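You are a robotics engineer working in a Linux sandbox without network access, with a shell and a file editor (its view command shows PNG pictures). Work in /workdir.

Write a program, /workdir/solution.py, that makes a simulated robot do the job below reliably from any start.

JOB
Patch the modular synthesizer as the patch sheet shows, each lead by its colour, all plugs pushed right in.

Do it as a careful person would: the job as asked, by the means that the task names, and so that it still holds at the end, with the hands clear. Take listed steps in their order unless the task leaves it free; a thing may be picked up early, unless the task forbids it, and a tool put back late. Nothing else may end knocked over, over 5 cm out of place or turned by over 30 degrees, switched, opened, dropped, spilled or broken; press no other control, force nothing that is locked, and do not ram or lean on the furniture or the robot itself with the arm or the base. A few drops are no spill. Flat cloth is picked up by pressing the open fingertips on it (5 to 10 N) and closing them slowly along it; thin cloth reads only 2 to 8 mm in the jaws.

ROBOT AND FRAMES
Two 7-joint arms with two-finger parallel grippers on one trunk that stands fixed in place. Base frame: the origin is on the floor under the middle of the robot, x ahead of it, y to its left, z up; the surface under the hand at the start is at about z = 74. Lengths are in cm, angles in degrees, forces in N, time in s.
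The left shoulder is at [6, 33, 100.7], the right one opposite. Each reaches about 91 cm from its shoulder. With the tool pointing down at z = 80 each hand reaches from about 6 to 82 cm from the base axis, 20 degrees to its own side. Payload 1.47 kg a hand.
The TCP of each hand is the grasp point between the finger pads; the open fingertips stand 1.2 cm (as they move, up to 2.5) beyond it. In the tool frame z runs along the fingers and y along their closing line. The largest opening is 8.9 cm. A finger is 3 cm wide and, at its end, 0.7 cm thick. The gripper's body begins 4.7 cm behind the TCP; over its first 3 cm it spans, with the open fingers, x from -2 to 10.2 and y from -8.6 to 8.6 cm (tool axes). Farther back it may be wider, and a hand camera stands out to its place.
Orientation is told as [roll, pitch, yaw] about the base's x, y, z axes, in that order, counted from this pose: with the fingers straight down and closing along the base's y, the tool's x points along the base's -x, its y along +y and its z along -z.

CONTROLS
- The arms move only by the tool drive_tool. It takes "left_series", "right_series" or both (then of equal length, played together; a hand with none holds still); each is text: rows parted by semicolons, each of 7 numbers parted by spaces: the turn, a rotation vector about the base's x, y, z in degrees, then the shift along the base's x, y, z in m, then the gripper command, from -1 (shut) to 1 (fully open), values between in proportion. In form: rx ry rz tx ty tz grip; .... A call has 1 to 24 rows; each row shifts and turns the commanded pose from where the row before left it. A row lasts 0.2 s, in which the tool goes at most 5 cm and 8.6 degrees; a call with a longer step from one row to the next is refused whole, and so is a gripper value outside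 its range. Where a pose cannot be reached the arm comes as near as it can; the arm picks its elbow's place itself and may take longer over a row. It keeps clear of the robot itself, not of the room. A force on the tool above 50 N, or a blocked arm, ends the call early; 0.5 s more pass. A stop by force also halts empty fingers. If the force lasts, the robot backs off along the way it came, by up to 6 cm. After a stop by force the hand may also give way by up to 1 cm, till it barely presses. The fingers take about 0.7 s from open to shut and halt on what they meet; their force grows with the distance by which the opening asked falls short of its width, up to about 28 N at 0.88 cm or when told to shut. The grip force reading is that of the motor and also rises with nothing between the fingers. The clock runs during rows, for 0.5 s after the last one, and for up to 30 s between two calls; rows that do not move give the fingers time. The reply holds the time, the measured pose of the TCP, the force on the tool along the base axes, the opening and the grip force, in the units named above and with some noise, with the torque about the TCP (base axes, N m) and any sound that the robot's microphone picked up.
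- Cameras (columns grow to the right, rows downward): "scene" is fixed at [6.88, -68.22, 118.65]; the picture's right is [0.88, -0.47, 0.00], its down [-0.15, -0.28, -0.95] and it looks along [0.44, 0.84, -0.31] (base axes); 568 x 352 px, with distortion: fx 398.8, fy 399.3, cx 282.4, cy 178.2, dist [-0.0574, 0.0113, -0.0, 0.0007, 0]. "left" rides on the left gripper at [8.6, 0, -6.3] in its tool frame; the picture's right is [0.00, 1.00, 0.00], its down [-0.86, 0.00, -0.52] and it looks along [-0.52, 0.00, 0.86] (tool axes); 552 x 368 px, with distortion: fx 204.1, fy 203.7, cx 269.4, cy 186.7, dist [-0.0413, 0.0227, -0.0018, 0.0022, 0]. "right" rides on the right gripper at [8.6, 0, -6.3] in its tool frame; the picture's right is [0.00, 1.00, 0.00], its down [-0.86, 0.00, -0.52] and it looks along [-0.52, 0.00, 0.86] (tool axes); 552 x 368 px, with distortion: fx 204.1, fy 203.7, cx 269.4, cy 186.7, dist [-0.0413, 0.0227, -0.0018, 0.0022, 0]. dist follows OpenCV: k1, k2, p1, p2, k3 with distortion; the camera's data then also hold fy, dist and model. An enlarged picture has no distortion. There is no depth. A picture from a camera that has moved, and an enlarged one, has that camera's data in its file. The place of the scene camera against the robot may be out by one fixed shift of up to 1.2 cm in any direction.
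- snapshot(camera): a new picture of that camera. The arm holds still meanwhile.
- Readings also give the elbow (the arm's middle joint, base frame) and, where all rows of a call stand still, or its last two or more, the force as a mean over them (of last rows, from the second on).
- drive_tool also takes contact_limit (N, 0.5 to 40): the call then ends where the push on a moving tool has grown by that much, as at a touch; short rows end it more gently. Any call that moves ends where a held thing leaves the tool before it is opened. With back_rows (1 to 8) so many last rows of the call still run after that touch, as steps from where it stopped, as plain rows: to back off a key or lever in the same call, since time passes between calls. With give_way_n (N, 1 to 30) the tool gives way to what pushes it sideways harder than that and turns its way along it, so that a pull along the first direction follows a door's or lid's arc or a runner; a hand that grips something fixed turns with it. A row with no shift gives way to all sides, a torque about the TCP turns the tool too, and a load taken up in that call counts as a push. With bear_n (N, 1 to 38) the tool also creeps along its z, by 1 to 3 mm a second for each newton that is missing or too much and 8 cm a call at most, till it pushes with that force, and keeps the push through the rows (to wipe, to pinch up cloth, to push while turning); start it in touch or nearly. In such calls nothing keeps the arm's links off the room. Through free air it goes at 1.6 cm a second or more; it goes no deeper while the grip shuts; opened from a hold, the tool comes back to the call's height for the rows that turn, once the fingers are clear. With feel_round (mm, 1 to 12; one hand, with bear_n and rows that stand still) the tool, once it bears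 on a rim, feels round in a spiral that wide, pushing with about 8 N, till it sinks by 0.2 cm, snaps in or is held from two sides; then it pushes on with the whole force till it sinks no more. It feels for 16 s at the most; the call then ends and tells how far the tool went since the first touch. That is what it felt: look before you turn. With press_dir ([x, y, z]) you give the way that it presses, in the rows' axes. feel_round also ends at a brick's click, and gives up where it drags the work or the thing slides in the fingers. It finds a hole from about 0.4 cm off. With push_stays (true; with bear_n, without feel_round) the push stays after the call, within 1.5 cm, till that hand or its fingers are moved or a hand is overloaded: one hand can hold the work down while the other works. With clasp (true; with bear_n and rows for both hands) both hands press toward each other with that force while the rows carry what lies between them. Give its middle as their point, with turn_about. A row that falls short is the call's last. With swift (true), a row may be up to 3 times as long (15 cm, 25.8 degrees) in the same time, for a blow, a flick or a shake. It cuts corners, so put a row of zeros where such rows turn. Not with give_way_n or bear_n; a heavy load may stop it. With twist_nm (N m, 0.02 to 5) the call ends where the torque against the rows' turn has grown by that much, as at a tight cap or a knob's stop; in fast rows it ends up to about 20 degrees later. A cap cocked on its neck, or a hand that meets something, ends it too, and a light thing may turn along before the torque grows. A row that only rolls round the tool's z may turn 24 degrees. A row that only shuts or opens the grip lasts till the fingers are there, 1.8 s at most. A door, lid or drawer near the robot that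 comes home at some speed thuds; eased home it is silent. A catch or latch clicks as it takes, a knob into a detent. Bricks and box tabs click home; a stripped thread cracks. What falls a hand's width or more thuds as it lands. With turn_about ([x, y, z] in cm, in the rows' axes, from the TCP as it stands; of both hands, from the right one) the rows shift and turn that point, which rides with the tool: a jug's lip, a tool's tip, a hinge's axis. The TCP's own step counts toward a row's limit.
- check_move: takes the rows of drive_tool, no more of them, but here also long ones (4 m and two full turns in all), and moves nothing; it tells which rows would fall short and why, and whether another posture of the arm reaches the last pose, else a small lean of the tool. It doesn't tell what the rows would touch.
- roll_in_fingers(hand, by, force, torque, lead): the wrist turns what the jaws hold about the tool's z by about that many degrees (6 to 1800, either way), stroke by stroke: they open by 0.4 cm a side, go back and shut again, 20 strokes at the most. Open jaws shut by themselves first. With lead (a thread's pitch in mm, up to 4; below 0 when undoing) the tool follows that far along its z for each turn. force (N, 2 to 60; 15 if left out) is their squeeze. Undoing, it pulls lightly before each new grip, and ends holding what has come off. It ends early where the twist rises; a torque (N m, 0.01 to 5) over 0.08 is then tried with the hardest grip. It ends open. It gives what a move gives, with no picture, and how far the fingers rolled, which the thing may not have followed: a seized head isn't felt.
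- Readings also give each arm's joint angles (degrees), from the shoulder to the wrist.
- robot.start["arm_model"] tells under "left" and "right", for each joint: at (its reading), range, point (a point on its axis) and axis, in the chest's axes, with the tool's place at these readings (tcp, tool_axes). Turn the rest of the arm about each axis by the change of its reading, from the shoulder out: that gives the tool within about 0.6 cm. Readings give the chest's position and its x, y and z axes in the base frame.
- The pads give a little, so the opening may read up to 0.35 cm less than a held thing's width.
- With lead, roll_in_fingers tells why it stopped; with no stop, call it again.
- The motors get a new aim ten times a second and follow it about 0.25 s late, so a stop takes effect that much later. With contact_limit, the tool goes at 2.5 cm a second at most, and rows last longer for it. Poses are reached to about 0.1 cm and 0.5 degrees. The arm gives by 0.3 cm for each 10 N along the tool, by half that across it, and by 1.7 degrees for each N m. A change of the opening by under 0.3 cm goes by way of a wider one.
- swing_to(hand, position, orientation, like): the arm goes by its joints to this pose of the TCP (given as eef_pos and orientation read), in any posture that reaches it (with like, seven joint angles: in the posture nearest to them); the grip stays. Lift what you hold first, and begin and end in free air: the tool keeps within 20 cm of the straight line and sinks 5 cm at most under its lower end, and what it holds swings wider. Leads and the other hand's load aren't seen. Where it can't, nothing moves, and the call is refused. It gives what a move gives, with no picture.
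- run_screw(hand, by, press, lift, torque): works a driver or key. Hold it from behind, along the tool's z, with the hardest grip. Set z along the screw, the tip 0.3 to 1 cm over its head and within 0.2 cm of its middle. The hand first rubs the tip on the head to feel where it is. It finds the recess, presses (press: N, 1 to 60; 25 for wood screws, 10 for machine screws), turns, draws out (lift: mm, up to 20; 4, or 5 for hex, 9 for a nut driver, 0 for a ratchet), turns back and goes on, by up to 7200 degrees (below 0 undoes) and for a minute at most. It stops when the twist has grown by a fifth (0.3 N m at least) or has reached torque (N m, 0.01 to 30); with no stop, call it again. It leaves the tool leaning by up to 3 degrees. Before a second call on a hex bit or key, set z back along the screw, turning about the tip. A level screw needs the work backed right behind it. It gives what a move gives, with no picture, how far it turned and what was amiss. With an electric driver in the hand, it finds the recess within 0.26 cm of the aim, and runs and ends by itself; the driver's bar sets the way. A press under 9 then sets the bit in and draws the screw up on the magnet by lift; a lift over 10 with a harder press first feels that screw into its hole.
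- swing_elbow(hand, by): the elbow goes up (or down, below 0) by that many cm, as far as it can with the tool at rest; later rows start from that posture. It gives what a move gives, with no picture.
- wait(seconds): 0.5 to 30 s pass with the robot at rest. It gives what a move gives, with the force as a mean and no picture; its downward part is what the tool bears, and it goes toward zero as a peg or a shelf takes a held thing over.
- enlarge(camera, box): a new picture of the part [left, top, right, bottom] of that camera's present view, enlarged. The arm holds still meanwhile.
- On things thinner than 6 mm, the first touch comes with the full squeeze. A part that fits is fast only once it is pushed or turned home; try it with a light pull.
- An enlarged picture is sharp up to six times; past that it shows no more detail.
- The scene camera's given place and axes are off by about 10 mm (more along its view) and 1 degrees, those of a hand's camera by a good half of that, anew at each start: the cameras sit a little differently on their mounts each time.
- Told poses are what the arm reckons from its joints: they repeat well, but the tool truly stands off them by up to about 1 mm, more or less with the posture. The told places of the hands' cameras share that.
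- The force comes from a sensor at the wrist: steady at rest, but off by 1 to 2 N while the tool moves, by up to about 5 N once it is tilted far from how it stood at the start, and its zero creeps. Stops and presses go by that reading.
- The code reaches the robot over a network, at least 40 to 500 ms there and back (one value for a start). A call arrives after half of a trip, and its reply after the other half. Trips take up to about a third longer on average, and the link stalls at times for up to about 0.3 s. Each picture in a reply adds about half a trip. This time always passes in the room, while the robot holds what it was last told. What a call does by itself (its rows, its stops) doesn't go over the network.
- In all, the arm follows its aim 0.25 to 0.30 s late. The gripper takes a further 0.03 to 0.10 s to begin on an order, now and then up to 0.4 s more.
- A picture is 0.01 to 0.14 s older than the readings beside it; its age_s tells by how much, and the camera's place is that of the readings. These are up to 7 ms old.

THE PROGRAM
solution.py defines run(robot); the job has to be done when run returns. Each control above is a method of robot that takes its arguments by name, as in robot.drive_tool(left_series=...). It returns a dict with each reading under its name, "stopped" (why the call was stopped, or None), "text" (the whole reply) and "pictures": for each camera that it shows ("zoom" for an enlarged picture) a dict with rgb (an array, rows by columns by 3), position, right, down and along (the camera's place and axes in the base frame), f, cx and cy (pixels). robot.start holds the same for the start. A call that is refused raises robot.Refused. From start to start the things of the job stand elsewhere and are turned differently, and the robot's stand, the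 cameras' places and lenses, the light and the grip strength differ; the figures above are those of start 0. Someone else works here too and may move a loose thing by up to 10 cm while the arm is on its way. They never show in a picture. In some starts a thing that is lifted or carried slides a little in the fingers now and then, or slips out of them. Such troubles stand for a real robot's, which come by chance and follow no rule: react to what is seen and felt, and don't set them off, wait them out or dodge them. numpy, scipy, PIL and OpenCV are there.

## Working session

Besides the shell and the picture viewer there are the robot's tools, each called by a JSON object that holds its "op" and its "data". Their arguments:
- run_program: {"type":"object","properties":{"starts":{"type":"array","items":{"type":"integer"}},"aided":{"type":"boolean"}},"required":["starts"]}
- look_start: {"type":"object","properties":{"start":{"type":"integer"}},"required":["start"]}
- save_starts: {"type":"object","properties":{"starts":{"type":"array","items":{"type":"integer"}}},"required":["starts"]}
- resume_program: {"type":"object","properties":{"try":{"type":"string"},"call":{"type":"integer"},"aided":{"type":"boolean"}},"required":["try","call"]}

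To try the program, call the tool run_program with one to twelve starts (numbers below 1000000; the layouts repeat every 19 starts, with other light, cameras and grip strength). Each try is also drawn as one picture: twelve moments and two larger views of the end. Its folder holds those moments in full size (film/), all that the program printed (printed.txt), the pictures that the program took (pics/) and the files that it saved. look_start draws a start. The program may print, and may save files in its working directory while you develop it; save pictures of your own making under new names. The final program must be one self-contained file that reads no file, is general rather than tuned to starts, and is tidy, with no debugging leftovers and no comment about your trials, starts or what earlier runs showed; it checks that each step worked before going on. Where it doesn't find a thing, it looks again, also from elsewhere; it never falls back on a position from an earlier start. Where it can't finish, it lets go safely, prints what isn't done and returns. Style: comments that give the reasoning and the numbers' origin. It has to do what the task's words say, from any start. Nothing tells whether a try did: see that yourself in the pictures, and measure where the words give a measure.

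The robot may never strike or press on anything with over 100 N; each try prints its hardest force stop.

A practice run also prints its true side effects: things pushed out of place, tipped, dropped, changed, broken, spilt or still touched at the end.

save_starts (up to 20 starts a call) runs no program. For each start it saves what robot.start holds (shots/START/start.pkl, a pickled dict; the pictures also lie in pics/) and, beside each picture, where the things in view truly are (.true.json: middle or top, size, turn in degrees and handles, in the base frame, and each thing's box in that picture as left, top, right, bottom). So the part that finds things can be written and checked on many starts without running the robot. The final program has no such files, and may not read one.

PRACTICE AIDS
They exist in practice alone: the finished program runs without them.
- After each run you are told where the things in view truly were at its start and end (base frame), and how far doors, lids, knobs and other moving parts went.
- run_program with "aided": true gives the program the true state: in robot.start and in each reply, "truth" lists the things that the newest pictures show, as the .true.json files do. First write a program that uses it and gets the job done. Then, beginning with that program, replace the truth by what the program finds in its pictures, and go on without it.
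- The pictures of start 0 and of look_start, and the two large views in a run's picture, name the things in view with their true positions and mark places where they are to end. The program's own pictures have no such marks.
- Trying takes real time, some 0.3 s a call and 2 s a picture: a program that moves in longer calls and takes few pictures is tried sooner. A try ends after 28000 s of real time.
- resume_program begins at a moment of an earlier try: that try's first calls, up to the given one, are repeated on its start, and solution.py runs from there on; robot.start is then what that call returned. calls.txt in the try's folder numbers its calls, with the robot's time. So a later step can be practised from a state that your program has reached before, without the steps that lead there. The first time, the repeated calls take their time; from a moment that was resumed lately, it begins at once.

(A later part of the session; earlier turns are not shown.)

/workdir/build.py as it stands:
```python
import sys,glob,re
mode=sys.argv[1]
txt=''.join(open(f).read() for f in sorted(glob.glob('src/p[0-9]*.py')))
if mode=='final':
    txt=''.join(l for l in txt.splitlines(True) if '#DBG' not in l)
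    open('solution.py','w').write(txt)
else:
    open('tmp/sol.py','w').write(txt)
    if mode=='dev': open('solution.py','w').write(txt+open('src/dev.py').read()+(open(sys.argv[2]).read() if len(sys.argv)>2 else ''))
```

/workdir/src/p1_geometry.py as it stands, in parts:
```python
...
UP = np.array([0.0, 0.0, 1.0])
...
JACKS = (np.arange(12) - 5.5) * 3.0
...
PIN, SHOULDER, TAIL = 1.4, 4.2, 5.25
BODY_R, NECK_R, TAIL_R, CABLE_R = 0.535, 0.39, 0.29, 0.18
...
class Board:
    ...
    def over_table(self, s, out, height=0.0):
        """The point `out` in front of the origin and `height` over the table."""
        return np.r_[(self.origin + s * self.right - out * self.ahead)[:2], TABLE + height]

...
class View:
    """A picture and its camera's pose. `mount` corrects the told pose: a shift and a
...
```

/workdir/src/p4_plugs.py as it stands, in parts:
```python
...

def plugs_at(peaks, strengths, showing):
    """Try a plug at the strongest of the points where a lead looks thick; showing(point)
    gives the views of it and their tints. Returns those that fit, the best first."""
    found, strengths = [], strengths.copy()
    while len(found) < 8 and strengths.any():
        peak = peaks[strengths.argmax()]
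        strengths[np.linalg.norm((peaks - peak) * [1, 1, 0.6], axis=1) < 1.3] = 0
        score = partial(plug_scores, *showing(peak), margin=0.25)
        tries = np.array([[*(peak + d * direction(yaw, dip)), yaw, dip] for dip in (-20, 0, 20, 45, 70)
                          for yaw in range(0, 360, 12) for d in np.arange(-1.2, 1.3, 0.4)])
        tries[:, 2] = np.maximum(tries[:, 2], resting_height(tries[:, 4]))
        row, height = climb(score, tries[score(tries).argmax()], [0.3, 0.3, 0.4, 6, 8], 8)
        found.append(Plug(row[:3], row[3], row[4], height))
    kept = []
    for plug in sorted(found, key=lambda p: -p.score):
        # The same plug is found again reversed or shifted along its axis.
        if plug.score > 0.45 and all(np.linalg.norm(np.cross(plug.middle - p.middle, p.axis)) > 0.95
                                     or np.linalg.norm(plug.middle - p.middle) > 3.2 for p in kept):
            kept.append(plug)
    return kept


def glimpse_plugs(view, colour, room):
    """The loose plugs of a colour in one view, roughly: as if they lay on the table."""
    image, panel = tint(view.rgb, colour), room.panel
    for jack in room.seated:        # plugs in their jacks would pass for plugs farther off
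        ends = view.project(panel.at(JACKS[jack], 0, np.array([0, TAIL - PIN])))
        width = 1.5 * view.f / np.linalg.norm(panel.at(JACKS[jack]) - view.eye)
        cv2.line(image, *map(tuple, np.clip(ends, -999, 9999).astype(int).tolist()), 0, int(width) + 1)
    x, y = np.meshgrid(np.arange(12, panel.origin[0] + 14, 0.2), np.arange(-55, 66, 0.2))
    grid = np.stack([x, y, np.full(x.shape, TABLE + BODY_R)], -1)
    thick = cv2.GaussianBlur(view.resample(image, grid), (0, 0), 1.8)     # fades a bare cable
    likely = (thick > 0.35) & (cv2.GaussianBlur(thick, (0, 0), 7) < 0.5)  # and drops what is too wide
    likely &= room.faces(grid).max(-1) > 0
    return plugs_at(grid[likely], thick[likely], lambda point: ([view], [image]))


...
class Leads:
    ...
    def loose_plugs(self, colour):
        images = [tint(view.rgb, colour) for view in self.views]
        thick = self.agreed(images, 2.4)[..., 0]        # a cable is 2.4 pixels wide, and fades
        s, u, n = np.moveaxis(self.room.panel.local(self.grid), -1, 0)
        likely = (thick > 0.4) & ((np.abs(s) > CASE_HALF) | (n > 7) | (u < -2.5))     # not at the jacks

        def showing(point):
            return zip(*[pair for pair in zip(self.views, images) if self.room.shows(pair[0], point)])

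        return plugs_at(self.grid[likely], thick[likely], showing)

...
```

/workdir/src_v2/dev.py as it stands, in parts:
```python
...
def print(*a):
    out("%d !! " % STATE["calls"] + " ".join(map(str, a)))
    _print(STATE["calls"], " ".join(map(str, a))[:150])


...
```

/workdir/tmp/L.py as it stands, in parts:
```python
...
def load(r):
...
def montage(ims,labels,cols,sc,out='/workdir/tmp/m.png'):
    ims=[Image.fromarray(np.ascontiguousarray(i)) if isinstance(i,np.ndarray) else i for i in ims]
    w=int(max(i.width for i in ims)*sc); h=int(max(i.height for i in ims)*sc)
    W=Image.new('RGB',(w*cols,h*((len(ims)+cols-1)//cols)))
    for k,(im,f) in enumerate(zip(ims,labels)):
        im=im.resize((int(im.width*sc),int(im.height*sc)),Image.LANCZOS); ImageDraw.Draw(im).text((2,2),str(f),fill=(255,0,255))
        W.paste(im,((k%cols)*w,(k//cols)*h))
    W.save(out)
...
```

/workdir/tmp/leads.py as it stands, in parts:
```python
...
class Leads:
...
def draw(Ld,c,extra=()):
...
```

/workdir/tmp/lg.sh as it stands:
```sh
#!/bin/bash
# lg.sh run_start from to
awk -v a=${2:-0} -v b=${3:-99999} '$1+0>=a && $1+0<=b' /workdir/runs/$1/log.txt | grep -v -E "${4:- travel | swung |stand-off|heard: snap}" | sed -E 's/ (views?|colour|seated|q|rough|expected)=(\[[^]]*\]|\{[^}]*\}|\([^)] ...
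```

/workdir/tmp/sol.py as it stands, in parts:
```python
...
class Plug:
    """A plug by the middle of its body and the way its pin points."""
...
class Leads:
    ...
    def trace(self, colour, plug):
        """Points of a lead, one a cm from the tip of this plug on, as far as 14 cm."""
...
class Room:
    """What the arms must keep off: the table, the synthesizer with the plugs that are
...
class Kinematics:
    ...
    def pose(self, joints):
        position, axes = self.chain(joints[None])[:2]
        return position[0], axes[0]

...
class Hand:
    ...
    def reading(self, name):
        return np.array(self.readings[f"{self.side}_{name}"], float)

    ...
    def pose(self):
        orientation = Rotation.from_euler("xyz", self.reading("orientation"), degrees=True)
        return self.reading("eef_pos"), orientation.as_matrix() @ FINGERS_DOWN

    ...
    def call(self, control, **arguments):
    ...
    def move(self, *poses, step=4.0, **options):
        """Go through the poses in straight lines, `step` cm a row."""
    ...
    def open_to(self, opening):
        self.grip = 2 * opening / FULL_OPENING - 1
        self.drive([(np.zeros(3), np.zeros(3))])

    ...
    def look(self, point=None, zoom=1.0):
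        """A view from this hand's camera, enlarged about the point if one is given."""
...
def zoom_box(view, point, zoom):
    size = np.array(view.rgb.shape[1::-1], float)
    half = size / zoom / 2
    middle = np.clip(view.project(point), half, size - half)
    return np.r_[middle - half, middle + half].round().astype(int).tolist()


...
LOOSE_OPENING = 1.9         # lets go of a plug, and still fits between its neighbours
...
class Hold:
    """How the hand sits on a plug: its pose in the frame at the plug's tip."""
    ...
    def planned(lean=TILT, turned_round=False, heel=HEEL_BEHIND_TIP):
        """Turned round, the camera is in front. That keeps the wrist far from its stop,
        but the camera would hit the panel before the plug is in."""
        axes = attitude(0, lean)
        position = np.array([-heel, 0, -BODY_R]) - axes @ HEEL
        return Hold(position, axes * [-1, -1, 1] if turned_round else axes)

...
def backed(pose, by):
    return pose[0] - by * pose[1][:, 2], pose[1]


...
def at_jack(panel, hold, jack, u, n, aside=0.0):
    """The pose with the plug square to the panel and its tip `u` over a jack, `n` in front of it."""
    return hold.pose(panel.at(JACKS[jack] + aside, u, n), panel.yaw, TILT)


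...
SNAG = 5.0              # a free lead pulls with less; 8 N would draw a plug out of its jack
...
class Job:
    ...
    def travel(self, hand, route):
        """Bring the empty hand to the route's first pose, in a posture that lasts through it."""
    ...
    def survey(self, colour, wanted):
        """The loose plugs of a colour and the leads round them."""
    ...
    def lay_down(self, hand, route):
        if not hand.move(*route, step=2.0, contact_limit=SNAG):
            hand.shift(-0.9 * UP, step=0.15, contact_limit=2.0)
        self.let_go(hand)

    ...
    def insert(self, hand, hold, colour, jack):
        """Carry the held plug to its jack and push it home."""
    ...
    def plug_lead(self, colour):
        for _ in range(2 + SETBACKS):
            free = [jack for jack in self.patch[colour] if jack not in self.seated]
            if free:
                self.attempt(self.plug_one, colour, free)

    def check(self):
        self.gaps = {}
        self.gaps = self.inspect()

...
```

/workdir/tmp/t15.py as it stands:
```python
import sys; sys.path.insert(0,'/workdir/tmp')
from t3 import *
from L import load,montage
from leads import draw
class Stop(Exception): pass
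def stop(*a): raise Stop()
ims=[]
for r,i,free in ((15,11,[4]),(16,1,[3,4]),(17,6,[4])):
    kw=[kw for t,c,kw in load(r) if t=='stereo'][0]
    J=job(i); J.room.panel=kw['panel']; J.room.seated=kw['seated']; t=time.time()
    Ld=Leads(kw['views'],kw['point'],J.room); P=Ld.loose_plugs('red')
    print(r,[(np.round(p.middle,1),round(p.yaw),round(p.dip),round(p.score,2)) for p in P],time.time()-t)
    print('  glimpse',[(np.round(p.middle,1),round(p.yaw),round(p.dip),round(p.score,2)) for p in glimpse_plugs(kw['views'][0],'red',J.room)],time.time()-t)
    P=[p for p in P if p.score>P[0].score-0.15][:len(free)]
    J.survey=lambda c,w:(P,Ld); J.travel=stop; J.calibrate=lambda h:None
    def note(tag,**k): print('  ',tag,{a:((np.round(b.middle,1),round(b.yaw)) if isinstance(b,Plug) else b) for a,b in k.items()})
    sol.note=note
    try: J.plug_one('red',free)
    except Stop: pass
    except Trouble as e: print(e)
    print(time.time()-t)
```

```bash
cd /workdir; python3 - <<'E'
s=open('src/p4_plugs.py').read()
s=s.replace('''def plugs_at(peaks, strengths, showing):''','''def plugs_at(peaks, strengths, showing, dips):''')
s=s.replace("for dip in (-20, 0, 20, 45, 70)\n","for dip in dips\n")
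s=s.replace("[0.3, 0.3, 0.4, 6, 8], 8)","[0.3, 0.3, 0.4, 6, np.ptp(dips) / 10], 8)")
s=s.replace("lambda point: ([view], [image]))","lambda point: ([view], [image]), [0])")
s=s.replace("thick[likely], showing)","thick[likely], showing, [-20, 0, 20, 45, 70])")
open('src/p4_plugs.py','w').write(s)
E
python3 build.py lib; python3 tmp/t15.py | grep -A1 -E "^1[567]"; cat > tmp/b2.py <<'E'
def body(J):
    J.plug_lead('red')
    J.check()
    print(J.gaps)
E
python3 tmp/mkres.py 14.11 155 tmp/b2.py
```

```text
15 [(array([51.8,  1.3, 74.7]), -49, 9, np.float64(0.81)), (array([54.1,  7.5, 82.5]), 180, -23, np.float64(0.52))] 0.8544747829437256
  glimpse [(array([51.8,  1.3, 74.4]), -51, 0, np.float64(0.83)), (array([57.6, 10. , 74.4]), -20, 0, np.float64(0.57)), (array([47.6, 14.8, 74.6]), 151, 0, np.float64(0.57))] 1.0076382160186768
--
16 [(array([40.3, 19.4, 74.7]), 102, 8, np.float64(0.78)), (array([42.1, 17.8, 74.6]), 77, 1, np.float64(0.77))] 1.0738193988800049
  glimpse [(array([40.3, 19.6, 74.4]), 104, 0, np.float64(0.88)), (array([42.1, 17.9, 74.6]), 78, 0, np.float64(0.81)), (array([41.3, 15.9, 76.4]), -99, 0, np.float64(0.54)), (array([40.4,  6. , 74.4]), -85, 0, np.float64(0.49))] 1.2048327922821045
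--
17 [(array([48. ,  2.3, 76.8]), -61, 69, np.float64(0.8)), (array([47.2,  4.9, 80.6]), -36, 55, np.float64(0.46))] 0.8851802349090576
  glimpse [(array([48.1,  2.9, 74.4]), -81, 0, np.float64(0.68)), (array([47.1,  6.6, 74.4]), -45, 0, np.float64(0.56)), (array([40.9, 10.8, 74.5]), 157, 0, np.float64(0.53)), (array([38.4,  9.3, 74.4]), 89, 0, np.float64(0.48)), (array([49.7,  5.9, 74.6]), 5, 0, np.float64(0.46))] 1.0364489555358887
{1: 'yellow', 5: 'yellow', 3: 'red'} {'red': array([51.75,  1.32, 74.53])} left
```

{"op": "resume_program", "data": {"try": "014_start11", "call": 155, "aided": true}}

```text
start 11: the program ran to its end; ended at 400 s after 85 calls; force stops 0; side effects: none; picture: runs/018_start11/film.png
truly, at the start (base frame, cm): yellow synth lead middle [47.7, 20.3, 74.3]; yellow mini plug middle [53.8, 26.4, 74.5], turned -61.0 degrees; yellow mini plug middle [57.0, 23.1, 74.5], turned -61.0 degrees; red synth lead middle [39.4, 9.9, 74.3]; red mini plug middle [48.8, 7.2, 74.5], turned -119.0 degrees; red mini plug middle [45.7, 3.9, 74.5], turned -119.0 degrees; blue synth lead middle [41.0, -11.3, 74.3]; blue mini plug middle [49.6, -10.9, 74.5], turned -103.0 degrees; blue mini plug middle [49.8, -15.5, 74.5], turned -103.0 degrees; green synth lead middle [52.0, -26.9, 74.3]; green mini plug middle [61.7, -27.0, 74.5], turned -103.0 degrees; green mini plug middle [59.6, -31.0, 74.5], turned -103.0 degrees; amplifier offset knob middle [58.4, -16.3, 85.9], turned to 25.0 degrees (shut -140.0, open 140.0); amplifier gain knob middle [59.0, -12.2, 85.9], turned to -40.0 degrees (shut -140.0, open 140.0); envelope decay knob middle [59.9, -6.8, 85.9], turned to 70.0 degrees (shut -140.0, open 140.0); oscillator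 tune knob middle [62.1, 8.0, 85.9], turned to 25.0 degrees (shut -140.0, open 140.0)
truly, at the end (base frame, cm): yellow synth lead middle [54.0, 5.9, 78.9]; yellow mini plug middle [58.1, 1.0, 80.6], turned -90.0 degrees; yellow mini plug middle [59.9, 12.9, 80.6], turned -105.0 degrees; red synth lead middle [50.4, 7.3, 81.3]; red mini plug middle [59.0, 7.0, 80.6], turned -103.0 degrees; red mini plug middle [58.6, 4.0, 80.6], turned -115.0 degrees; blue synth lead middle [41.0, -11.3, 74.3]; blue mini plug middle [49.6, -10.9, 74.5], turned -103.0 degrees; blue mini plug middle [49.8, -15.5, 74.5], turned -103.0 degrees; green synth lead middle [52.0, -26.9, 74.3]; green mini plug middle [61.7, -27.0, 74.5], turned -103.0 degrees; green mini plug middle [59.6, -31.0, 74.5], turned -103.0 degrees; amplifier offset knob middle [58.4, -16.3, 85.9], turned to 25.0 degrees (shut -140.0, open 140.0); amplifier gain knob middle [59.0, -12.2, 85.9], turned to -40.0 degrees (shut -140.0, open 140.0); envelope decay knob middle [59.9, -6.8, 85.9], turned to 70.0 degrees (shut -140.0, open 140.0); filter resonance knob middle [60.7, -1.5, 85.9], turned to 25.0 degrees (shut -140.0, open 140.0)
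truly, parts that move: amplifier offset knob turns from -140 (shut) to 140 (open) degrees: 25 at the start, 25 to 25 on the way, 25 at the end; amplifier gain knob turns from -140 (shut) to 140 (open) degrees: -40 at the start, -40 to -40 on the way, -40 at the end; envelope decay knob turns from -140 (shut) to 140 (open) degrees: 70 at the start, 70 to 70 on the way, 70 at the end; oscillator tune knob turns from -140 (shut) to 140 (open) degrees: 25 at the start, 25 to 25 on the way, 25 at the end; filter frequency knob turns from -140 (shut) to 140 (open) degrees: -40 at the start, -40 to -40 on the way, -40 at the end; filter resonance knob turns from -140 (shut) to 140 (open) degrees: 25 at the start, 25 to 25 on the way, 25 at the end; lfo rate knob turns from -140 (shut) to 140 (open) degrees: -40 at the start, -40 to -40 on the way, -40 at the end
85 {1: np.float64(-0.02000000000000013), 3: np.float64(0.09999999999999981), 4: np.float64(0.09999999999999981), 5: np.float64(0.01999999999999985)}
```

```bash
cd /workdir; tmp/lg.sh 018_start11 0 999; python3 tmp/mkres.py 14.1 107 tmp/b2.py
```

```text
6 t244 survey point=[51.75 1.32 74.53] plugs=[(51.77 1.37 74.71 y-48.4 d8.4 s0.76)] TRUE [58.81 7.04 80.6 ] y-13 d23 [51.98 1.26 74.7 ] y-53 d6
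6 t244 choice side=False jack=4 plug=(51.77 1.37 74.71 y-48.4 d8.4 s0.76) crowd=39 merit=-0.55
6 t244 re-lay side=left piece=(51.72 1.29 74.53 y-50.3 d0.0 s1.00) behind=7.00 tool=[-1. 0. 0.] crowd=0 slide=4.48 spot=(46.60 -1.65 74.53 y-82.7 d0.0 s1.00)
13 t263 grasp touched=True sunk=-0.03 flat=True opening=0.3 off=[0.03 0.07 0.03]
29 t304 survey point=[46.6 -1.65 74.53] plugs=[(46.74 -2.15 74.56 y-81.2 d-0.0 s0.93)] TRUE [58.81 7.04 80.6 ] y-13 d24 [46.87 -2.2 74.5 ] y-81 d0
29 t304 choice side=left jack=4 plug=(46.74 -2.15 74.56 y-81.2 d-0.0 s0.93) crowd=0 merit=-1.06
35 t316 fit plug=(46.82 -2.19 74.55 y-81.0 d1.4 s0.82) TRUE [58.81 7.04 80.6 ] y-13 d24 [46.87 -2.2 74.5 ] y-81 d0
39 t322 fit plug=(46.84 -2.18 74.56 y-81.0 d1.5 s0.83) TRUE [58.81 7.04 80.6 ] y-13 d24 [46.87 -2.2 74.5 ] y-81 d0
43 t330 grasp touched=True sunk=-0.02 flat=True opening=1.07 off=[-0.04 -0.09 0.03]
48 t345 in hand plug=(55.60 4.64 86.15 y-8.7 d26.3 s0.70) d=[ 0.16 0.04 -0.2 ] opening=1.07 TRUE [58.81 7.04 80.6 ] y-13 d24 [55.52 4.69 86.1 ] y-27 d27
64 t364 press trace=..1.02:-0,0,6 1.17:-1,1,9 1.43:-0,0,7 1.60:-1,1,11 1.61:-1,1,17 snapped=True rest=[ 1.54 -1.06 1.15]
71 t373 press trace=1.01:0,0,0 1.01:-0,1,6 1.02:-1,1,13 1.14:-1,1,17 snapped=True rest=[ 0.12 -0.96 2.65]
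75 t379 final found={1: -0.02, 3: 0.1, 4: 0.1, 5: 0.02}
81 t393 final found={}
83 t396 final found={}
85 t400 final found={}
85 !! {1: np.float64(-0.02000000000000013), 3: np.float64(0.09999999999999981), 4: np.float64(0.09999999999999981), 5: np.float64(0.01999999999999985)}
total calls 85
{1: 'yellow', 5: 'yellow'} {'red': array([41.25, 18.68, 74.53])} left
```

{"op": "resume_program", "data": {"try": "014_start1", "call": 107, "aided": true}}

```text
start 1: the program ran to its end; ended at 400 s after 151 calls; force stops 0; side effects: none; picture: runs/019_start1/film.png
truly, at the start (base frame, cm): yellow synth lead middle [40.0, 33.5, 74.4]; yellow mini plug middle [46.2, 39.5, 74.5], turned -62.0 degrees; yellow mini plug middle [49.4, 36.2, 74.5], turned -61.0 degrees; red synth lead middle [37.9, 30.6, 74.3]; red mini plug middle [46.5, 26.0, 74.6], turned -128.0 degrees; red mini plug middle [43.5, 24.1, 74.5], turned -126.0 degrees; blue synth lead middle [33.2, -9.3, 74.3]; blue mini plug middle [41.8, -8.1, 74.5], turned -97.0 degrees; blue mini plug middle [42.4, -12.6, 74.5], turned -97.0 degrees; green synth lead middle [27.1, -17.4, 74.3]; green mini plug middle [36.9, -16.9, 74.5], turned -100.0 degrees; green mini plug middle [35.0, -21.1, 74.5], turned -100.0 degrees; amplifier gain knob middle [53.4, -10.7, 85.9], turned to -40.0 degrees (shut -140.0, open 140.0); amplifier offset knob middle [53.8, -14.9, 85.9], turned to 25.0 degrees (shut -140.0, open 140.0); envelope decay knob middle [53.0, -5.4, 85.9], turned to 70.0 degrees (shut -140.0, open 140.0); filter resonance knob middle [52.6, 0.0, 85.9], turned to 25.0 degrees (shut -140.0, open 140.0)
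truly, at the end (base frame, cm): yellow synth lead middle [42.9, 6.8, 79.9]; yellow mini plug middle [49.5, 1.9, 80.6], turned -73.0 degrees; yellow mini plug middle [48.5, 13.8, 80.6], turned -82.0 degrees; red synth lead middle [45.8, 6.3, 76.8]; red mini plug middle [46.4, 15.7, 74.5], turned -170.0 degrees; red mini plug middle [49.1, 7.9, 80.6], turned 127.0 degrees; blue synth lead middle [33.2, -9.3, 74.3]; blue mini plug middle [41.8, -8.1, 74.5], turned -97.0 degrees; blue mini plug middle [42.4, -12.6, 74.5], turned -97.0 degrees; green synth lead middle [27.1, -17.4, 74.3]; green mini plug middle [36.9, -16.9, 74.5], turned -100.0 degrees; green mini plug middle [35.0, -21.1, 74.5], turned -100.0 degrees; amplifier offset knob middle [53.8, -14.9, 85.9], turned to 25.0 degrees (shut -140.0, open 140.0); amplifier gain knob middle [53.4, -10.7, 85.9], turned to -40.0 degrees (shut -140.0, open 140.0); envelope decay knob middle [53.0, -5.4, 85.9], turned to 70.0 degrees (shut -140.0, open 140.0); filter resonance knob middle [52.6, 0.0, 85.9], turned to 25.0 degrees (shut -140.0, open 140.0)
truly, parts that move: amplifier gain knob turns from -140 (shut) to 140 (open) degrees: -40 at the start, -40 to -40 on the way, -40 at the end; amplifier offset knob turns from -140 (shut) to 140 (open) degrees: 25 at the start, 25 to 25 on the way, 25 at the end; envelope decay knob turns from -140 (shut) to 140 (open) degrees: 70 at the start, 70 to 70 on the way, 70 at the end; filter resonance knob turns from -140 (shut) to 140 (open) degrees: 25 at the start, 25 to 25 on the way, 25 at the end; lfo rate knob turns from -140 (shut) to 140 (open) degrees: -40 at the start, -40 to -40 on the way, -40 at the end; oscillator tune knob turns from -140 (shut) to 140 (open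) degrees: 25 at the start, 25 to 25 on the way, 25 at the end; filter frequency knob turns from -140 (shut) to 140 (open) degrees: -40 at the start, -40 to -40 on the way, -40 at the end
97 setback: the red plug lies where no hand can take it
103 setback: the red plug lies where no hand can take it
109 setback: the red plug lies where no hand can take it
115 setback: the red plug lies where no hand can take it
121 setback: the red plug lies where no hand can take it
127 setback: the red plug lies where no hand can take it
151 {1: np.float64(0.05999999999999983), 3: np.float64(0.09999999999999981), 5: np.float64(0.09999999999999981)}
```

```bash
cd /workdir; tmp/lg.sh 019_start1 0 98 | cut -c1-200; cat > tmp/sv.py <<'E'
# sv.py run call[,call] : survey views + cloud
import sys; sys.path.insert(0,'/workdir/tmp')
from L import *
from leads import draw
ims=[];lab=[]
for a in sys.argv[1:]:
  r,cs=a.split(':')
  for t,c,kw in load(r):
    if t=='survey' and str(c) in cs.split(','):
        room=Room(kw['panel'],60); room.seated=kw['seated']; Ld=Leads(kw['views'],kw['point'],room); Ld.points=Ld.cells
        im=draw(Ld,kw['point'],np.concatenate([Ld.trace(kw['colour'],p) for p in kw['plugs']]+[np.zeros((0,3))]))
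        ims+=[kw['views'][0].rgb[::-1,::-1],kw['views'][1].rgb[::-1,::-1],cv2.resize(im,(272,368),interpolation=cv2.INTER_AREA)]; lab+=[f'{r}:{c}']*3
montage(ims,lab,3,0.9)
E
python3 tmp/sv.py 19:6,29,97
```

```text
6 t145 survey point=[41.25 18.68 74.53] plugs=[(40.35 19.46 74.67 y105.9 d-5.5 s0.81) (42.18 17.82 74.54 y78.2 d-2.2 s0.78)] TRUE [40.36 20. 74.6 ] y-78 d2 [42.34 18.39 74.5 ] y-103 d0
6 t145 choice side=False jack=3 plug=(42.18 17.82 74.54 y78.2 d-2.2 s0.78) crowd=49 merit=8.69
6 t145 choice side=False jack=4 plug=(42.18 17.82 74.54 y78.2 d-2.2 s0.78) crowd=49 merit=8.39
6 t145 choice side=False jack=3 plug=(40.35 19.46 74.67 y105.9 d-5.5 s0.81) crowd=97 merit=-14.65
6 t145 choice side=False jack=4 plug=(40.35 19.46 74.67 y105.9 d-5.5 s0.81) crowd=97 merit=-17.95
6 t145 re-lay side=left piece=(43.18 17.72 74.53 y69.5 d0.0 s1.00) behind=10.00 tool=[-1. 0. 0.] crowd=2 slide=0.00 spot=(39.48 29.69 74.53 y90.6 d0.0 s1.00)
11 t158 grasp touched=True sunk=-0.03 flat=True opening=0.27 off=[-0.08 -0.08 0.03]
27 t194 survey point=[45.64 21.05 74.42] plugs=[(45.58 21.25 74.95 y79.8 d18.4 s0.95) (41.57 22.68 74.48 y79.2 d0.7 s0.93)] TRUE [45.56 21.69 74.9 ] y-77 d17 [41.74 23.2 74.5 ] y-101 d0
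27 t194 choice side=None jack=3 plug=(45.58 21.25 74.95 y79.8 d18.4 s0.95) crowd=0 merit=8.38
27 t194 choice side=None jack=4 plug=(45.58 21.25 74.95 y79.8 d18.4 s0.95) crowd=0 merit=8.08
27 t194 choice side=False jack=3 plug=(41.57 22.68 74.48 y79.2 d0.7 s0.93) crowd=15 merit=-18.00
27 t194 choice side=False jack=4 plug=(41.57 22.68 74.48 y79.2 d0.7 s0.93) crowd=15 merit=-21.30
27 t194 re-lay side=left piece=(41.57 22.68 74.53 y79.2 d0.0 s1.00) behind=3.00 tool=[ 1. -0. -0.] crowd=0 slide=0.00 spot=(39.71 26.70 74.53 y88.6 d0.0 s1.00)
34 t212 grasp touched=True sunk=-0.06 flat=True opening=1.09 off=[ 0.02 -0.02 0.05]
50 t245 survey point=[46. 20.18 74.42] plugs=[(45.92 20.36 74.98 y79.9 d19.1 s0.97) (40.07 23.28 74.46 y86.9 d-1.1 s0.96)] TRUE [45.97 20.8 74.9 ] y-80 d18 [40.11 23.7 74.5 ] y-94 d0
50 t245 choice side=None jack=3 plug=(45.92 20.36 74.98 y79.9 d19.1 s0.97) crowd=1 merit=8.47
50 t245 choice side=None jack=4 plug=(45.92 20.36 74.98 y79.9 d19.1 s0.97) crowd=1 merit=8.17
50 t245 choice side=left jack=3 plug=(40.07 23.28 74.46 y86.9 d-1.1 s0.96) crowd=1 merit=-17.16
57 t256 fit plug=(40.07 23.24 74.60 y85.9 d1.0 s0.84) TRUE [45.97 20.8 74.9 ] y-80 d18 [40.11 23.7 74.5 ] y-94 d0
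61 t263 grasp touched=True sunk=-0.04 flat=True opening=1.09 off=[0.03 0.06 0.04]
66 t279 in hand plug=(46.40 4.66 86.33 y4.2 d22.9 s0.61) d=[ 0.12 -0.08 0.06] opening=1.09 TRUE [46.64 17.3 74.5 ] y-101 d1 [46.74 4.84 86.2 ] y-136 d24
82 t295 press trace=..0.97:-1,0,7 1.24:-0,0,7 1.47:-0,0,8 1.49:-2,2,13 1.54:-2,2,18 snapped=True rest=[ 1.28 -1.66 3.98]
89 t302 press trace=1.09:0,0,0 1.08:-1,2,6 1.11:-1,2,10 1.12:-2,2,15 snapped=True rest=[ 0.82 -0.44 3.93]
97 t313 survey point=[42.59 14.58 74.36] plugs=[(46.36 15.39 74.69 y103.9 d-10.6 s0.87)] TRUE [46.37 15.9 74.5 ] y-80 d0 [49.26 8.02 80.6 ] y-143 d23
97 t313 choice side=False jack=4 plug=(46.36 15.39 74.69 y103.9 d-10.6 s0.87) crowd=43 merit=-1.34
97 !! setback: the red plug lies where no hand can take it
total calls 151
```

View /workdir/tmp/m.png

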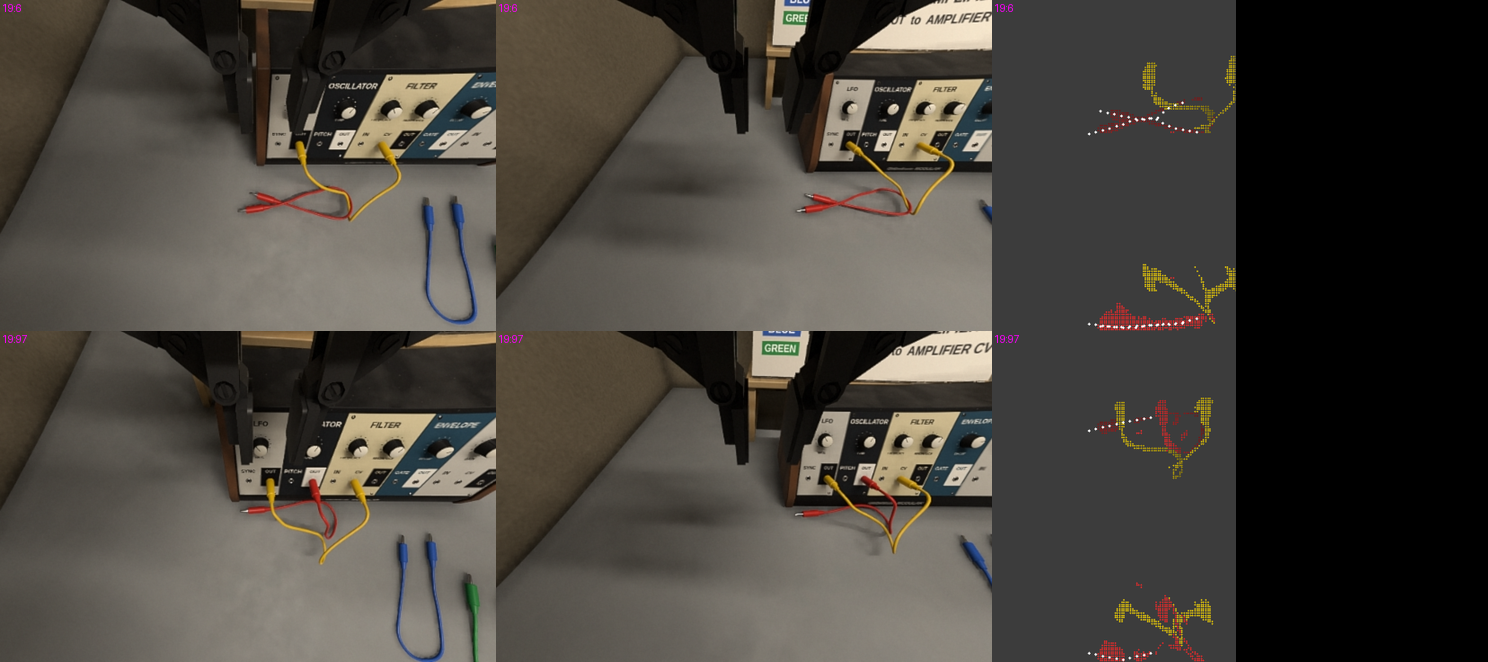

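```bash
cd /workdir; cat > tmp/b3.py <<'E'
def body(J):
    hand=J.hands[0]; hold=Hold.planned(); P=J.panel; jack=3
    def shot(tag):
        box=zoom_box(View(J.robot.start["pictures"]["scene"]), P.over_table(-10,14,10), 2.6)
        v=View(hand.call("enlarge", camera="scene", box=box)["pictures"]["zoom"]); note(tag,view=v,colour='red',f=hand.reading('wrist_force'))
    grasp = at_jack(P, hold, jack, -0.3, 0.3 - PIN)
    spot=Plug(P.over_table(-22,12,BODY_R),P.yaw,0)
    route=[backed(grasp,7),grasp,at_jack(P,hold,jack,-0.3,2.0),hold.pose(P.over_table(JACKS[jack],10,14),P.yaw,10),hold.pose(P.over_table(JACKS[jack],12,26),P.yaw,0),
      hold.pose(spot.tip+6*spot.axis+26*UP,P.yaw,0),hold.pose(spot.tip+4*spot.axis+12*UP,P.yaw,0),hold.pose(spot.tip+0.6*UP,P.yaw,0)]
    J.travel(hand,route); hand.open_to(LOOSE_OPENING); print(hand.move(grasp,step=1.0,contact_limit=4.0)); hand.open_to(0)
    hand.move(route[2],step=0.4); shot('out')
    for p in route[3:]:
        print(hand.move(p,step=2.0,contact_limit=SNAG)); shot('leg')
    J.lay_down(hand,[hand.pose]); J.last_seen['red']=spot.middle; J.survey('red',2)
E
python3 tmp/mkres.py 14.1 107 tmp/b3.py; sed -n '195,200p' runs/019_start1/calls.txt
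```

```text
{1: 'yellow', 5: 'yellow'} {'red': array([41.25, 18.68, 74.53])} left
195 301.6 s drive_tool
196 302.5 s drive_tool
197 304.0 s drive_tool
198 306.3 s drive_tool
199 308.2 s drive_tool
200 308.4 s snapshot
```

{"op": "resume_program", "data": {"try": "019_start1", "call": 204, "aided": true}}

```text
start 1: the program ran to its end; ended at 376 s after 30 calls; force stops 0; side effects: none; picture: runs/020_start1/film.png
truly, at the start (base frame, cm): yellow synth lead middle [40.0, 33.5, 74.4]; yellow mini plug middle [46.2, 39.5, 74.5], turned -62.0 degrees; yellow mini plug middle [49.4, 36.2, 74.5], turned -61.0 degrees; red synth lead middle [37.9, 30.6, 74.3]; red mini plug middle [46.5, 26.0, 74.6], turned -128.0 degrees; red mini plug middle [43.5, 24.1, 74.5], turned -126.0 degrees; blue synth lead middle [33.2, -9.3, 74.3]; blue mini plug middle [41.8, -8.1, 74.5], turned -97.0 degrees; blue mini plug middle [42.4, -12.6, 74.5], turned -97.0 degrees; green synth lead middle [27.1, -17.4, 74.3]; green mini plug middle [36.9, -16.9, 74.5], turned -100.0 degrees; green mini plug middle [35.0, -21.1, 74.5], turned -100.0 degrees; amplifier gain knob middle [53.4, -10.7, 85.9], turned to -40.0 degrees (shut -140.0, open 140.0); amplifier offset knob middle [53.8, -14.9, 85.9], turned to 25.0 degrees (shut -140.0, open 140.0); envelope decay knob middle [53.0, -5.4, 85.9], turned to 70.0 degrees (shut -140.0, open 140.0); filter resonance knob middle [52.6, 0.0, 85.9], turned to 25.0 degrees (shut -140.0, open 140.0)
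truly, at the end (base frame, cm): yellow synth lead middle [42.8, 6.8, 79.8]; yellow mini plug middle [49.5, 1.9, 80.6], turned -73.0 degrees; yellow mini plug middle [48.5, 13.8, 80.6], turned -82.0 degrees; red synth lead middle [37.3, 14.0, 78.0]; red mini plug middle [47.0, 9.8, 76.1], turned 111.0 degrees; red mini plug middle [39.1, 21.1, 74.5], turned -94.0 degrees; blue synth lead middle [33.2, -9.3, 74.3]; blue mini plug middle [41.8, -8.1, 74.5], turned -97.0 degrees; blue mini plug middle [42.4, -12.6, 74.5], turned -97.0 degrees; green synth lead middle [27.1, -17.4, 74.3]; green mini plug middle [36.9, -16.9, 74.5], turned -100.0 degrees; green mini plug middle [35.0, -21.1, 74.5], turned -100.0 degrees; lfo rate knob middle [51.4, 15.6, 85.9], turned to -40.0 degrees (shut -140.0, open 140.0); oscillator tune knob middle [51.8, 9.6, 85.9], turned to 25.0 degrees (shut -140.0, open 140.0); filter frequency knob middle [52.3, 4.2, 85.9], turned to -40.0 degrees (shut -140.0, open 140.0); filter resonance knob middle [52.6, 0.0, 85.9], turned to 25.0 degrees (shut -140.0, open 140.0)
truly, parts that move: amplifier gain knob turns from -140 (shut) to 140 (open) degrees: -40 at the start, -40 to -40 on the way, -40 at the end; amplifier offset knob turns from -140 (shut) to 140 (open) degrees: 25 at the start, 25 to 25 on the way, 25 at the end; envelope decay knob turns from -140 (shut) to 140 (open) degrees: 70 at the start, 70 to 70 on the way, 70 at the end; filter resonance knob turns from -140 (shut) to 140 (open) degrees: 25 at the start, 25 to 25 on the way, 25 at the end; lfo rate knob turns from -140 (shut) to 140 (open) degrees: -40 at the start, -40 to -40 on the way, -40 at the end; oscillator tune knob turns from -140 (shut) to 140 (open) degrees: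 25 at the start, 25 to 25 on the way, 25 at the end; filter frequency knob turns from -140 (shut) to 140 (open) degrees: -40 at the start, -40 to -40 on the way, -40 at the end
5 False
9 False
11 False
13 False
15 False
17 False
```

```bash
cd /workdir; cut -c1-220 runs/020_start1/log.txt; python3 tmp/L.py 4 0.7 20:8,10,12,14,16,18,26,28
```

```text
0 t0 travel side=left margin=2.03 direct=0.73 joints=[  -0.2  -11.5   40.9  128.3    2.5   55.3 -136.4]
2 t316 swung n=1 aim=[  -3.46    4.88   35.37  109.69   -3.07   66.36 -142.65] off=[-3.64  0.42  3.73 -0.19 -0.53  0.24  0.15]
5 !! False
      7 ['heard: pop']
8 t326 out view=008_zoom colour=red f=[ 0.4  0.4 -0.2] TRUE [46.57 15.9  74.5 ] y-81 d0 [46.46  7.82 81.9 ] y-144 d23
9 !! False
10 t331 leg view=010_zoom colour=red f=[-0.2 -0.1 -0.4] TRUE [46.31 15.87 74.9 ] y-122 d17 [38.09  7.07 88.7 ] y-161 d9
11 !! False
12 t337 leg view=012_zoom colour=red f=[-0.2  0.  -0.6] TRUE [43.41  6.92 76.5 ] y62 d66 [ 36.1    6.91 100.3 ] y-176 d-1
13 !! False
14 t344 leg view=014_zoom colour=red f=[ 0.   0.1 -0.7] TRUE [44.28 10.14 77.  ] y52 d71 [ 43.8   22.01 100.8 ] y-177 d-1
15 !! False
16 t351 leg view=016_zoom colour=red f=[-0.1 -0.2 -0.5] TRUE [47.29  9.84 76.1 ] y163 d52 [41.7  21.91 86.8 ] y-177 d-1
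17 !! False
18 t358 leg view=018_zoom colour=red f=[-0.3  0.6 -0.7] TRUE [47.3   9.84 76.1 ] y-168 d52 [37.9  21.61 75.4 ] y-176 d0
22 t367 travel side=left margin=3.00 direct=-2.10 joints=[  36.6  -43.5  -10.3  177.2  -39.9   31.1 -116.2]
24 t370 swung n=1 aim=[  -9.77   -8.52   22.98  121.23    7.47   80.18 -165.25] off=[-0.03  0.12  0.02 -0.03 -0.07 -0.08 -0.05]
30 t376 survey views=[026_left 028_left 030_left] colour=red point=[37.09 21.49 74.53] plugs=[(38.78 21.07 74.49 y-5.0 d0.4 s0.96)] seated={1: 'yellow', 5: 'yellow'} TRUE [47.19  9.87 76.1 ] y-159 d51 [38.9  21.11 74.5 ]
total calls 30
```

View /workdir/tmp/m.png

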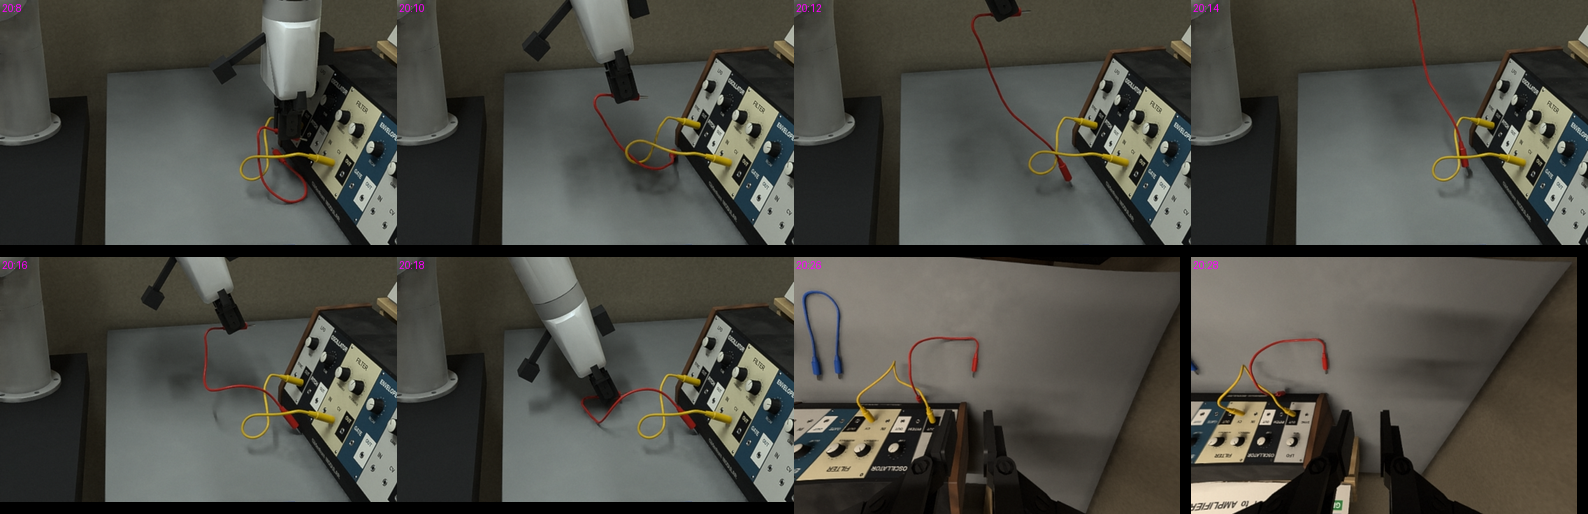

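```bash
cd /workdir; tmp/lg.sh 014_start11 150 232 | cut -c1-170 | tail -12; cat > tmp/b4.py <<'E'
def body(J):
    hand=J.hands[0]; P=J.panel
    def shot(tag):
        box=zoom_box(View(J.robot.start["pictures"]["scene"]), hand.pose[0], 5.0)
        v=View(hand.call("enlarge", camera="scene", box=box)["pictures"]["zoom"]); w=hand.look(hand.pose[0],1.6); note(tag,views=[v,w],f=hand.reading('wrist_force'),o=hand.reading('opening'),at=hand.pose[0])
    shot('start')
    if hand.reading('opening')<1.5: hand.open_to(LOOSE_OPENING)
    low=hand.pose
    print(hand.move(backed(low,12),step=2.0,contact_limit=SNAG)); shot('up')
E
python3 tmp/mkres.py 14.11 221 tmp/b4.py; sed -n '215,228p' runs/014_start11/calls.txt | tr '\n' ';'
```

```text
177 t269 press trace=..-0.54:0,0,0 -0.29:0,0,0 -0.03:0,0,1 -0.02:1,0,5 0.00:2,1,9 snapped=False rest=[0.81 0.28 4.53]
180 t273 in hand plug=(55.51 4.61 86.34 y-9.8 d21.6 s0.44) d=[ 0.06 -0.04 0.13] opening=1.07 TRUE [58.81 7.04 80.6 ] y-13 d24 [55.54 4.52 86. ] y-36 d28
189 t284 press trace=..-0.27:-0,0,0 -0.04:0,0,0 0.07:1,1,4 0.09:2,0,7 0.11:2,1,10 snapped=False rest=[-0.19 0.08 4.5 ]
196 t294 press trace=..-0.46:0,0,0 -0.23:-0,-0,0 0.03:0,-0,0 0.10:0,0,3 0.13:1,2,8 snapped=False rest=[-0.52 0.34 3.67]
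203 t303 press trace=..-0.44:0,0,0 -0.21:0,-0,0 0.04:-0,0,0 0.10:1,1,3 0.12:2,2,7 snapped=False rest=[0.76 0.96 3.74]
210 t314 press trace=..-0.42:0,0,0 -0.17:-0,-0,1 0.05:0,-0,1 0.12:1,-0,4 0.13:2,1,8 snapped=False rest=[ 1.05 -0.44 5.17]
217 t324 press trace=..-0.48:0,0,0 -0.25:0,-0,0 -0.07:0,-0,-0 0.10:1,-0,2 0.12:2,1,7 snapped=False rest=[0.59 0.51 3.78]
218 !! red: the red plug does not find its jack
 223 ['heard: pop, thud']
224 t339 panel moved origin=[56.19 -1.61 80.08] yaw=-1.30
224 t339 survey plugs=[(47.03 12.82 74.53 y83.8 d0.0 s0.99)] TRUE [55.2 5.82 80.6 ] y-6 d24 [47.19 13.2 74.6 ] y-87 d2
224 t339 choice side=left jack=4 plug=(47.03 12.82 74.53 y83.8 d0.0 s0.99) merit=-1.25
{1: 'yellow', 5: 'yellow', 3: 'red'} {'red': array([47.03, 12.82, 74.53])} right
215 321.4 s drive_tool;216 322.5 s drive_tool;217 323.6 s drive_tool;218 325.9 s drive_tool;219 330.8 s drive_tool;220 332.9 s drive_tool;221 334.2 s drive_tool;222 335.7 s drive_tool;223 339.0 s drive_tool;224 339.4 s snapshot;225 341.8 s drive_tool;226 343.9 s swing_to;227 345.8 s swing_to;228 347.0 s drive_tool;
```

{"op": "resume_program", "data": {"try": "014_start11", "call": 221}}

```text
start 11: the program ran to its end; ended at 342 s after 5 calls; force stops 0; side effects: mod yellow lead is still touched; picture: runs/021_start11/film.png
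truly, at the start (base frame, cm): yellow synth lead middle [47.7, 20.3, 74.3]; yellow mini plug middle [53.8, 26.4, 74.5], turned -61.0 degrees; yellow mini plug middle [57.0, 23.1, 74.5], turned -61.0 degrees; red synth lead middle [39.4, 9.9, 74.3]; red mini plug middle [48.8, 7.2, 74.5], turned -119.0 degrees; red mini plug middle [45.7, 3.9, 74.5], turned -119.0 degrees; blue synth lead middle [41.0, -11.3, 74.3]; blue mini plug middle [49.6, -10.9, 74.5], turned -103.0 degrees; blue mini plug middle [49.8, -15.5, 74.5], turned -103.0 degrees; green synth lead middle [52.0, -26.9, 74.3]; green mini plug middle [61.7, -27.0, 74.5], turned -103.0 degrees; green mini plug middle [59.6, -31.0, 74.5], turned -103.0 degrees; amplifier offset knob middle [58.4, -16.3, 85.9], turned to 25.0 degrees (shut -140.0, open 140.0); amplifier gain knob middle [59.0, -12.2, 85.9], turned to -40.0 degrees (shut -140.0, open 140.0); envelope decay knob middle [59.9, -6.8, 85.9], turned to 70.0 degrees (shut -140.0, open 140.0); oscillator tune knob middle [62.1, 8.0, 85.9], turned to 25.0 degrees (shut -140.0, open 140.0)
truly, at the end (base frame, cm): yellow synth lead middle [52.7, 6.9, 79.7]; yellow mini plug middle [58.1, 1.0, 80.6], turned -91.0 degrees; yellow mini plug middle [59.9, 12.9, 80.6], turned -106.0 degrees; red synth lead middle [49.1, 9.2, 78.0]; red mini plug middle [59.0, 7.0, 80.6], turned -103.0 degrees; red mini plug middle [51.9, 1.0, 74.5], turned -135.0 degrees; blue synth lead middle [41.0, -11.3, 74.3]; blue mini plug middle [49.6, -10.9, 74.5], turned -103.0 degrees; blue mini plug middle [49.8, -15.5, 74.5], turned -103.0 degrees; green synth lead middle [52.0, -26.9, 74.3]; green mini plug middle [61.7, -27.0, 74.5], turned -103.0 degrees; green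 mini plug middle [59.6, -31.0, 74.5], turned -103.0 degrees; filter resonance knob middle [60.7, -1.5, 85.9], turned to 25.0 degrees (shut -140.0, open 140.0); filter frequency knob middle [61.3, 2.7, 85.9], turned to -40.0 degrees (shut -140.0, open 140.0); envelope decay knob middle [59.9, -6.8, 85.9], turned to 70.0 degrees (shut -140.0, open 140.0); oscillator tune knob middle [62.1, 8.0, 85.9], turned to 25.0 degrees (shut -140.0, open 140.0)
truly, parts that move: amplifier offset knob turns from -140 (shut) to 140 (open) degrees: 25 at the start, 25 to 25 on the way, 25 at the end; amplifier gain knob turns from -140 (shut) to 140 (open) degrees: -40 at the start, -40 to -40 on the way, -40 at the end; envelope decay knob turns from -140 (shut) to 140 (open) degrees: 70 at the start, 70 to 70 on the way, 70 at the end; oscillator tune knob turns from -140 (shut) to 140 (open) degrees: 25 at the start, 25 to 25 on the way, 25 at the end; filter frequency knob turns from -140 (shut) to 140 (open) degrees: -40 at the start, -40 to -40 on the way, -40 at the end; filter resonance knob turns from -140 (shut) to 140 (open) degrees: 25 at the start, 25 to 25 on the way, 25 at the end; lfo rate knob turns from -140 (shut) to 140 (open) degrees: -40 at the start, -40 to -40 on the way, -40 at the end
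3 False
```

```bash
cd /workdir; cut -c1-220 runs/021_start11/log.txt; python3 tmp/L.py 4 0.7 21:1,2,4,5
```

```text
2 t0 start views=[001_zoom 002_zoom] f=[0.2 0.3 0. ] o=2.26 at=[ 29.09  28.2  115.14]
3 !! False
5 t341 up views=[004_zoom 005_zoom] f=[0.1 0.7 0.1] o=2.26 at=[ 29.08  28.26 127.09]
total calls 5
```

View /workdir/tmp/m.png

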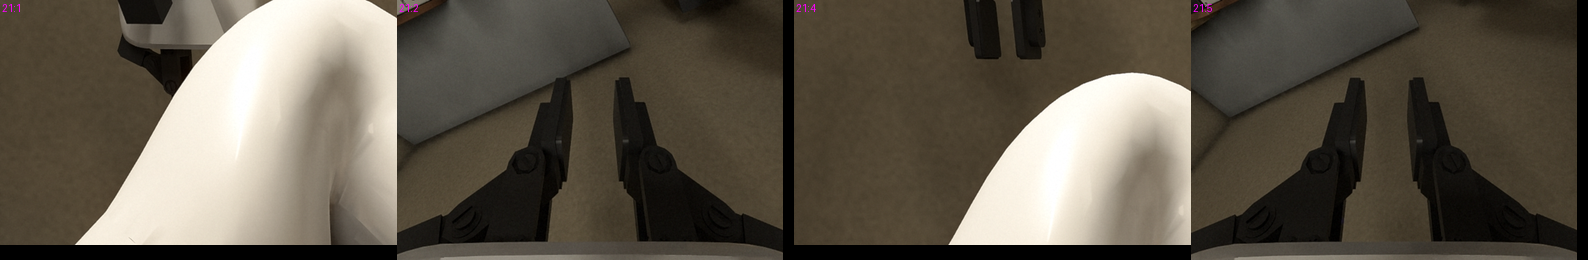

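```bash
cd /workdir; sed -i 's/hand=J.hands\[0\]; P/hand=J.active; P/' tmp/b4.py; python3 tmp/mkres.py 14.11 221 tmp/b4.py
```

```text
{1: 'yellow', 5: 'yellow', 3: 'red'} {'red': array([47.03, 12.82, 74.53])} right
```

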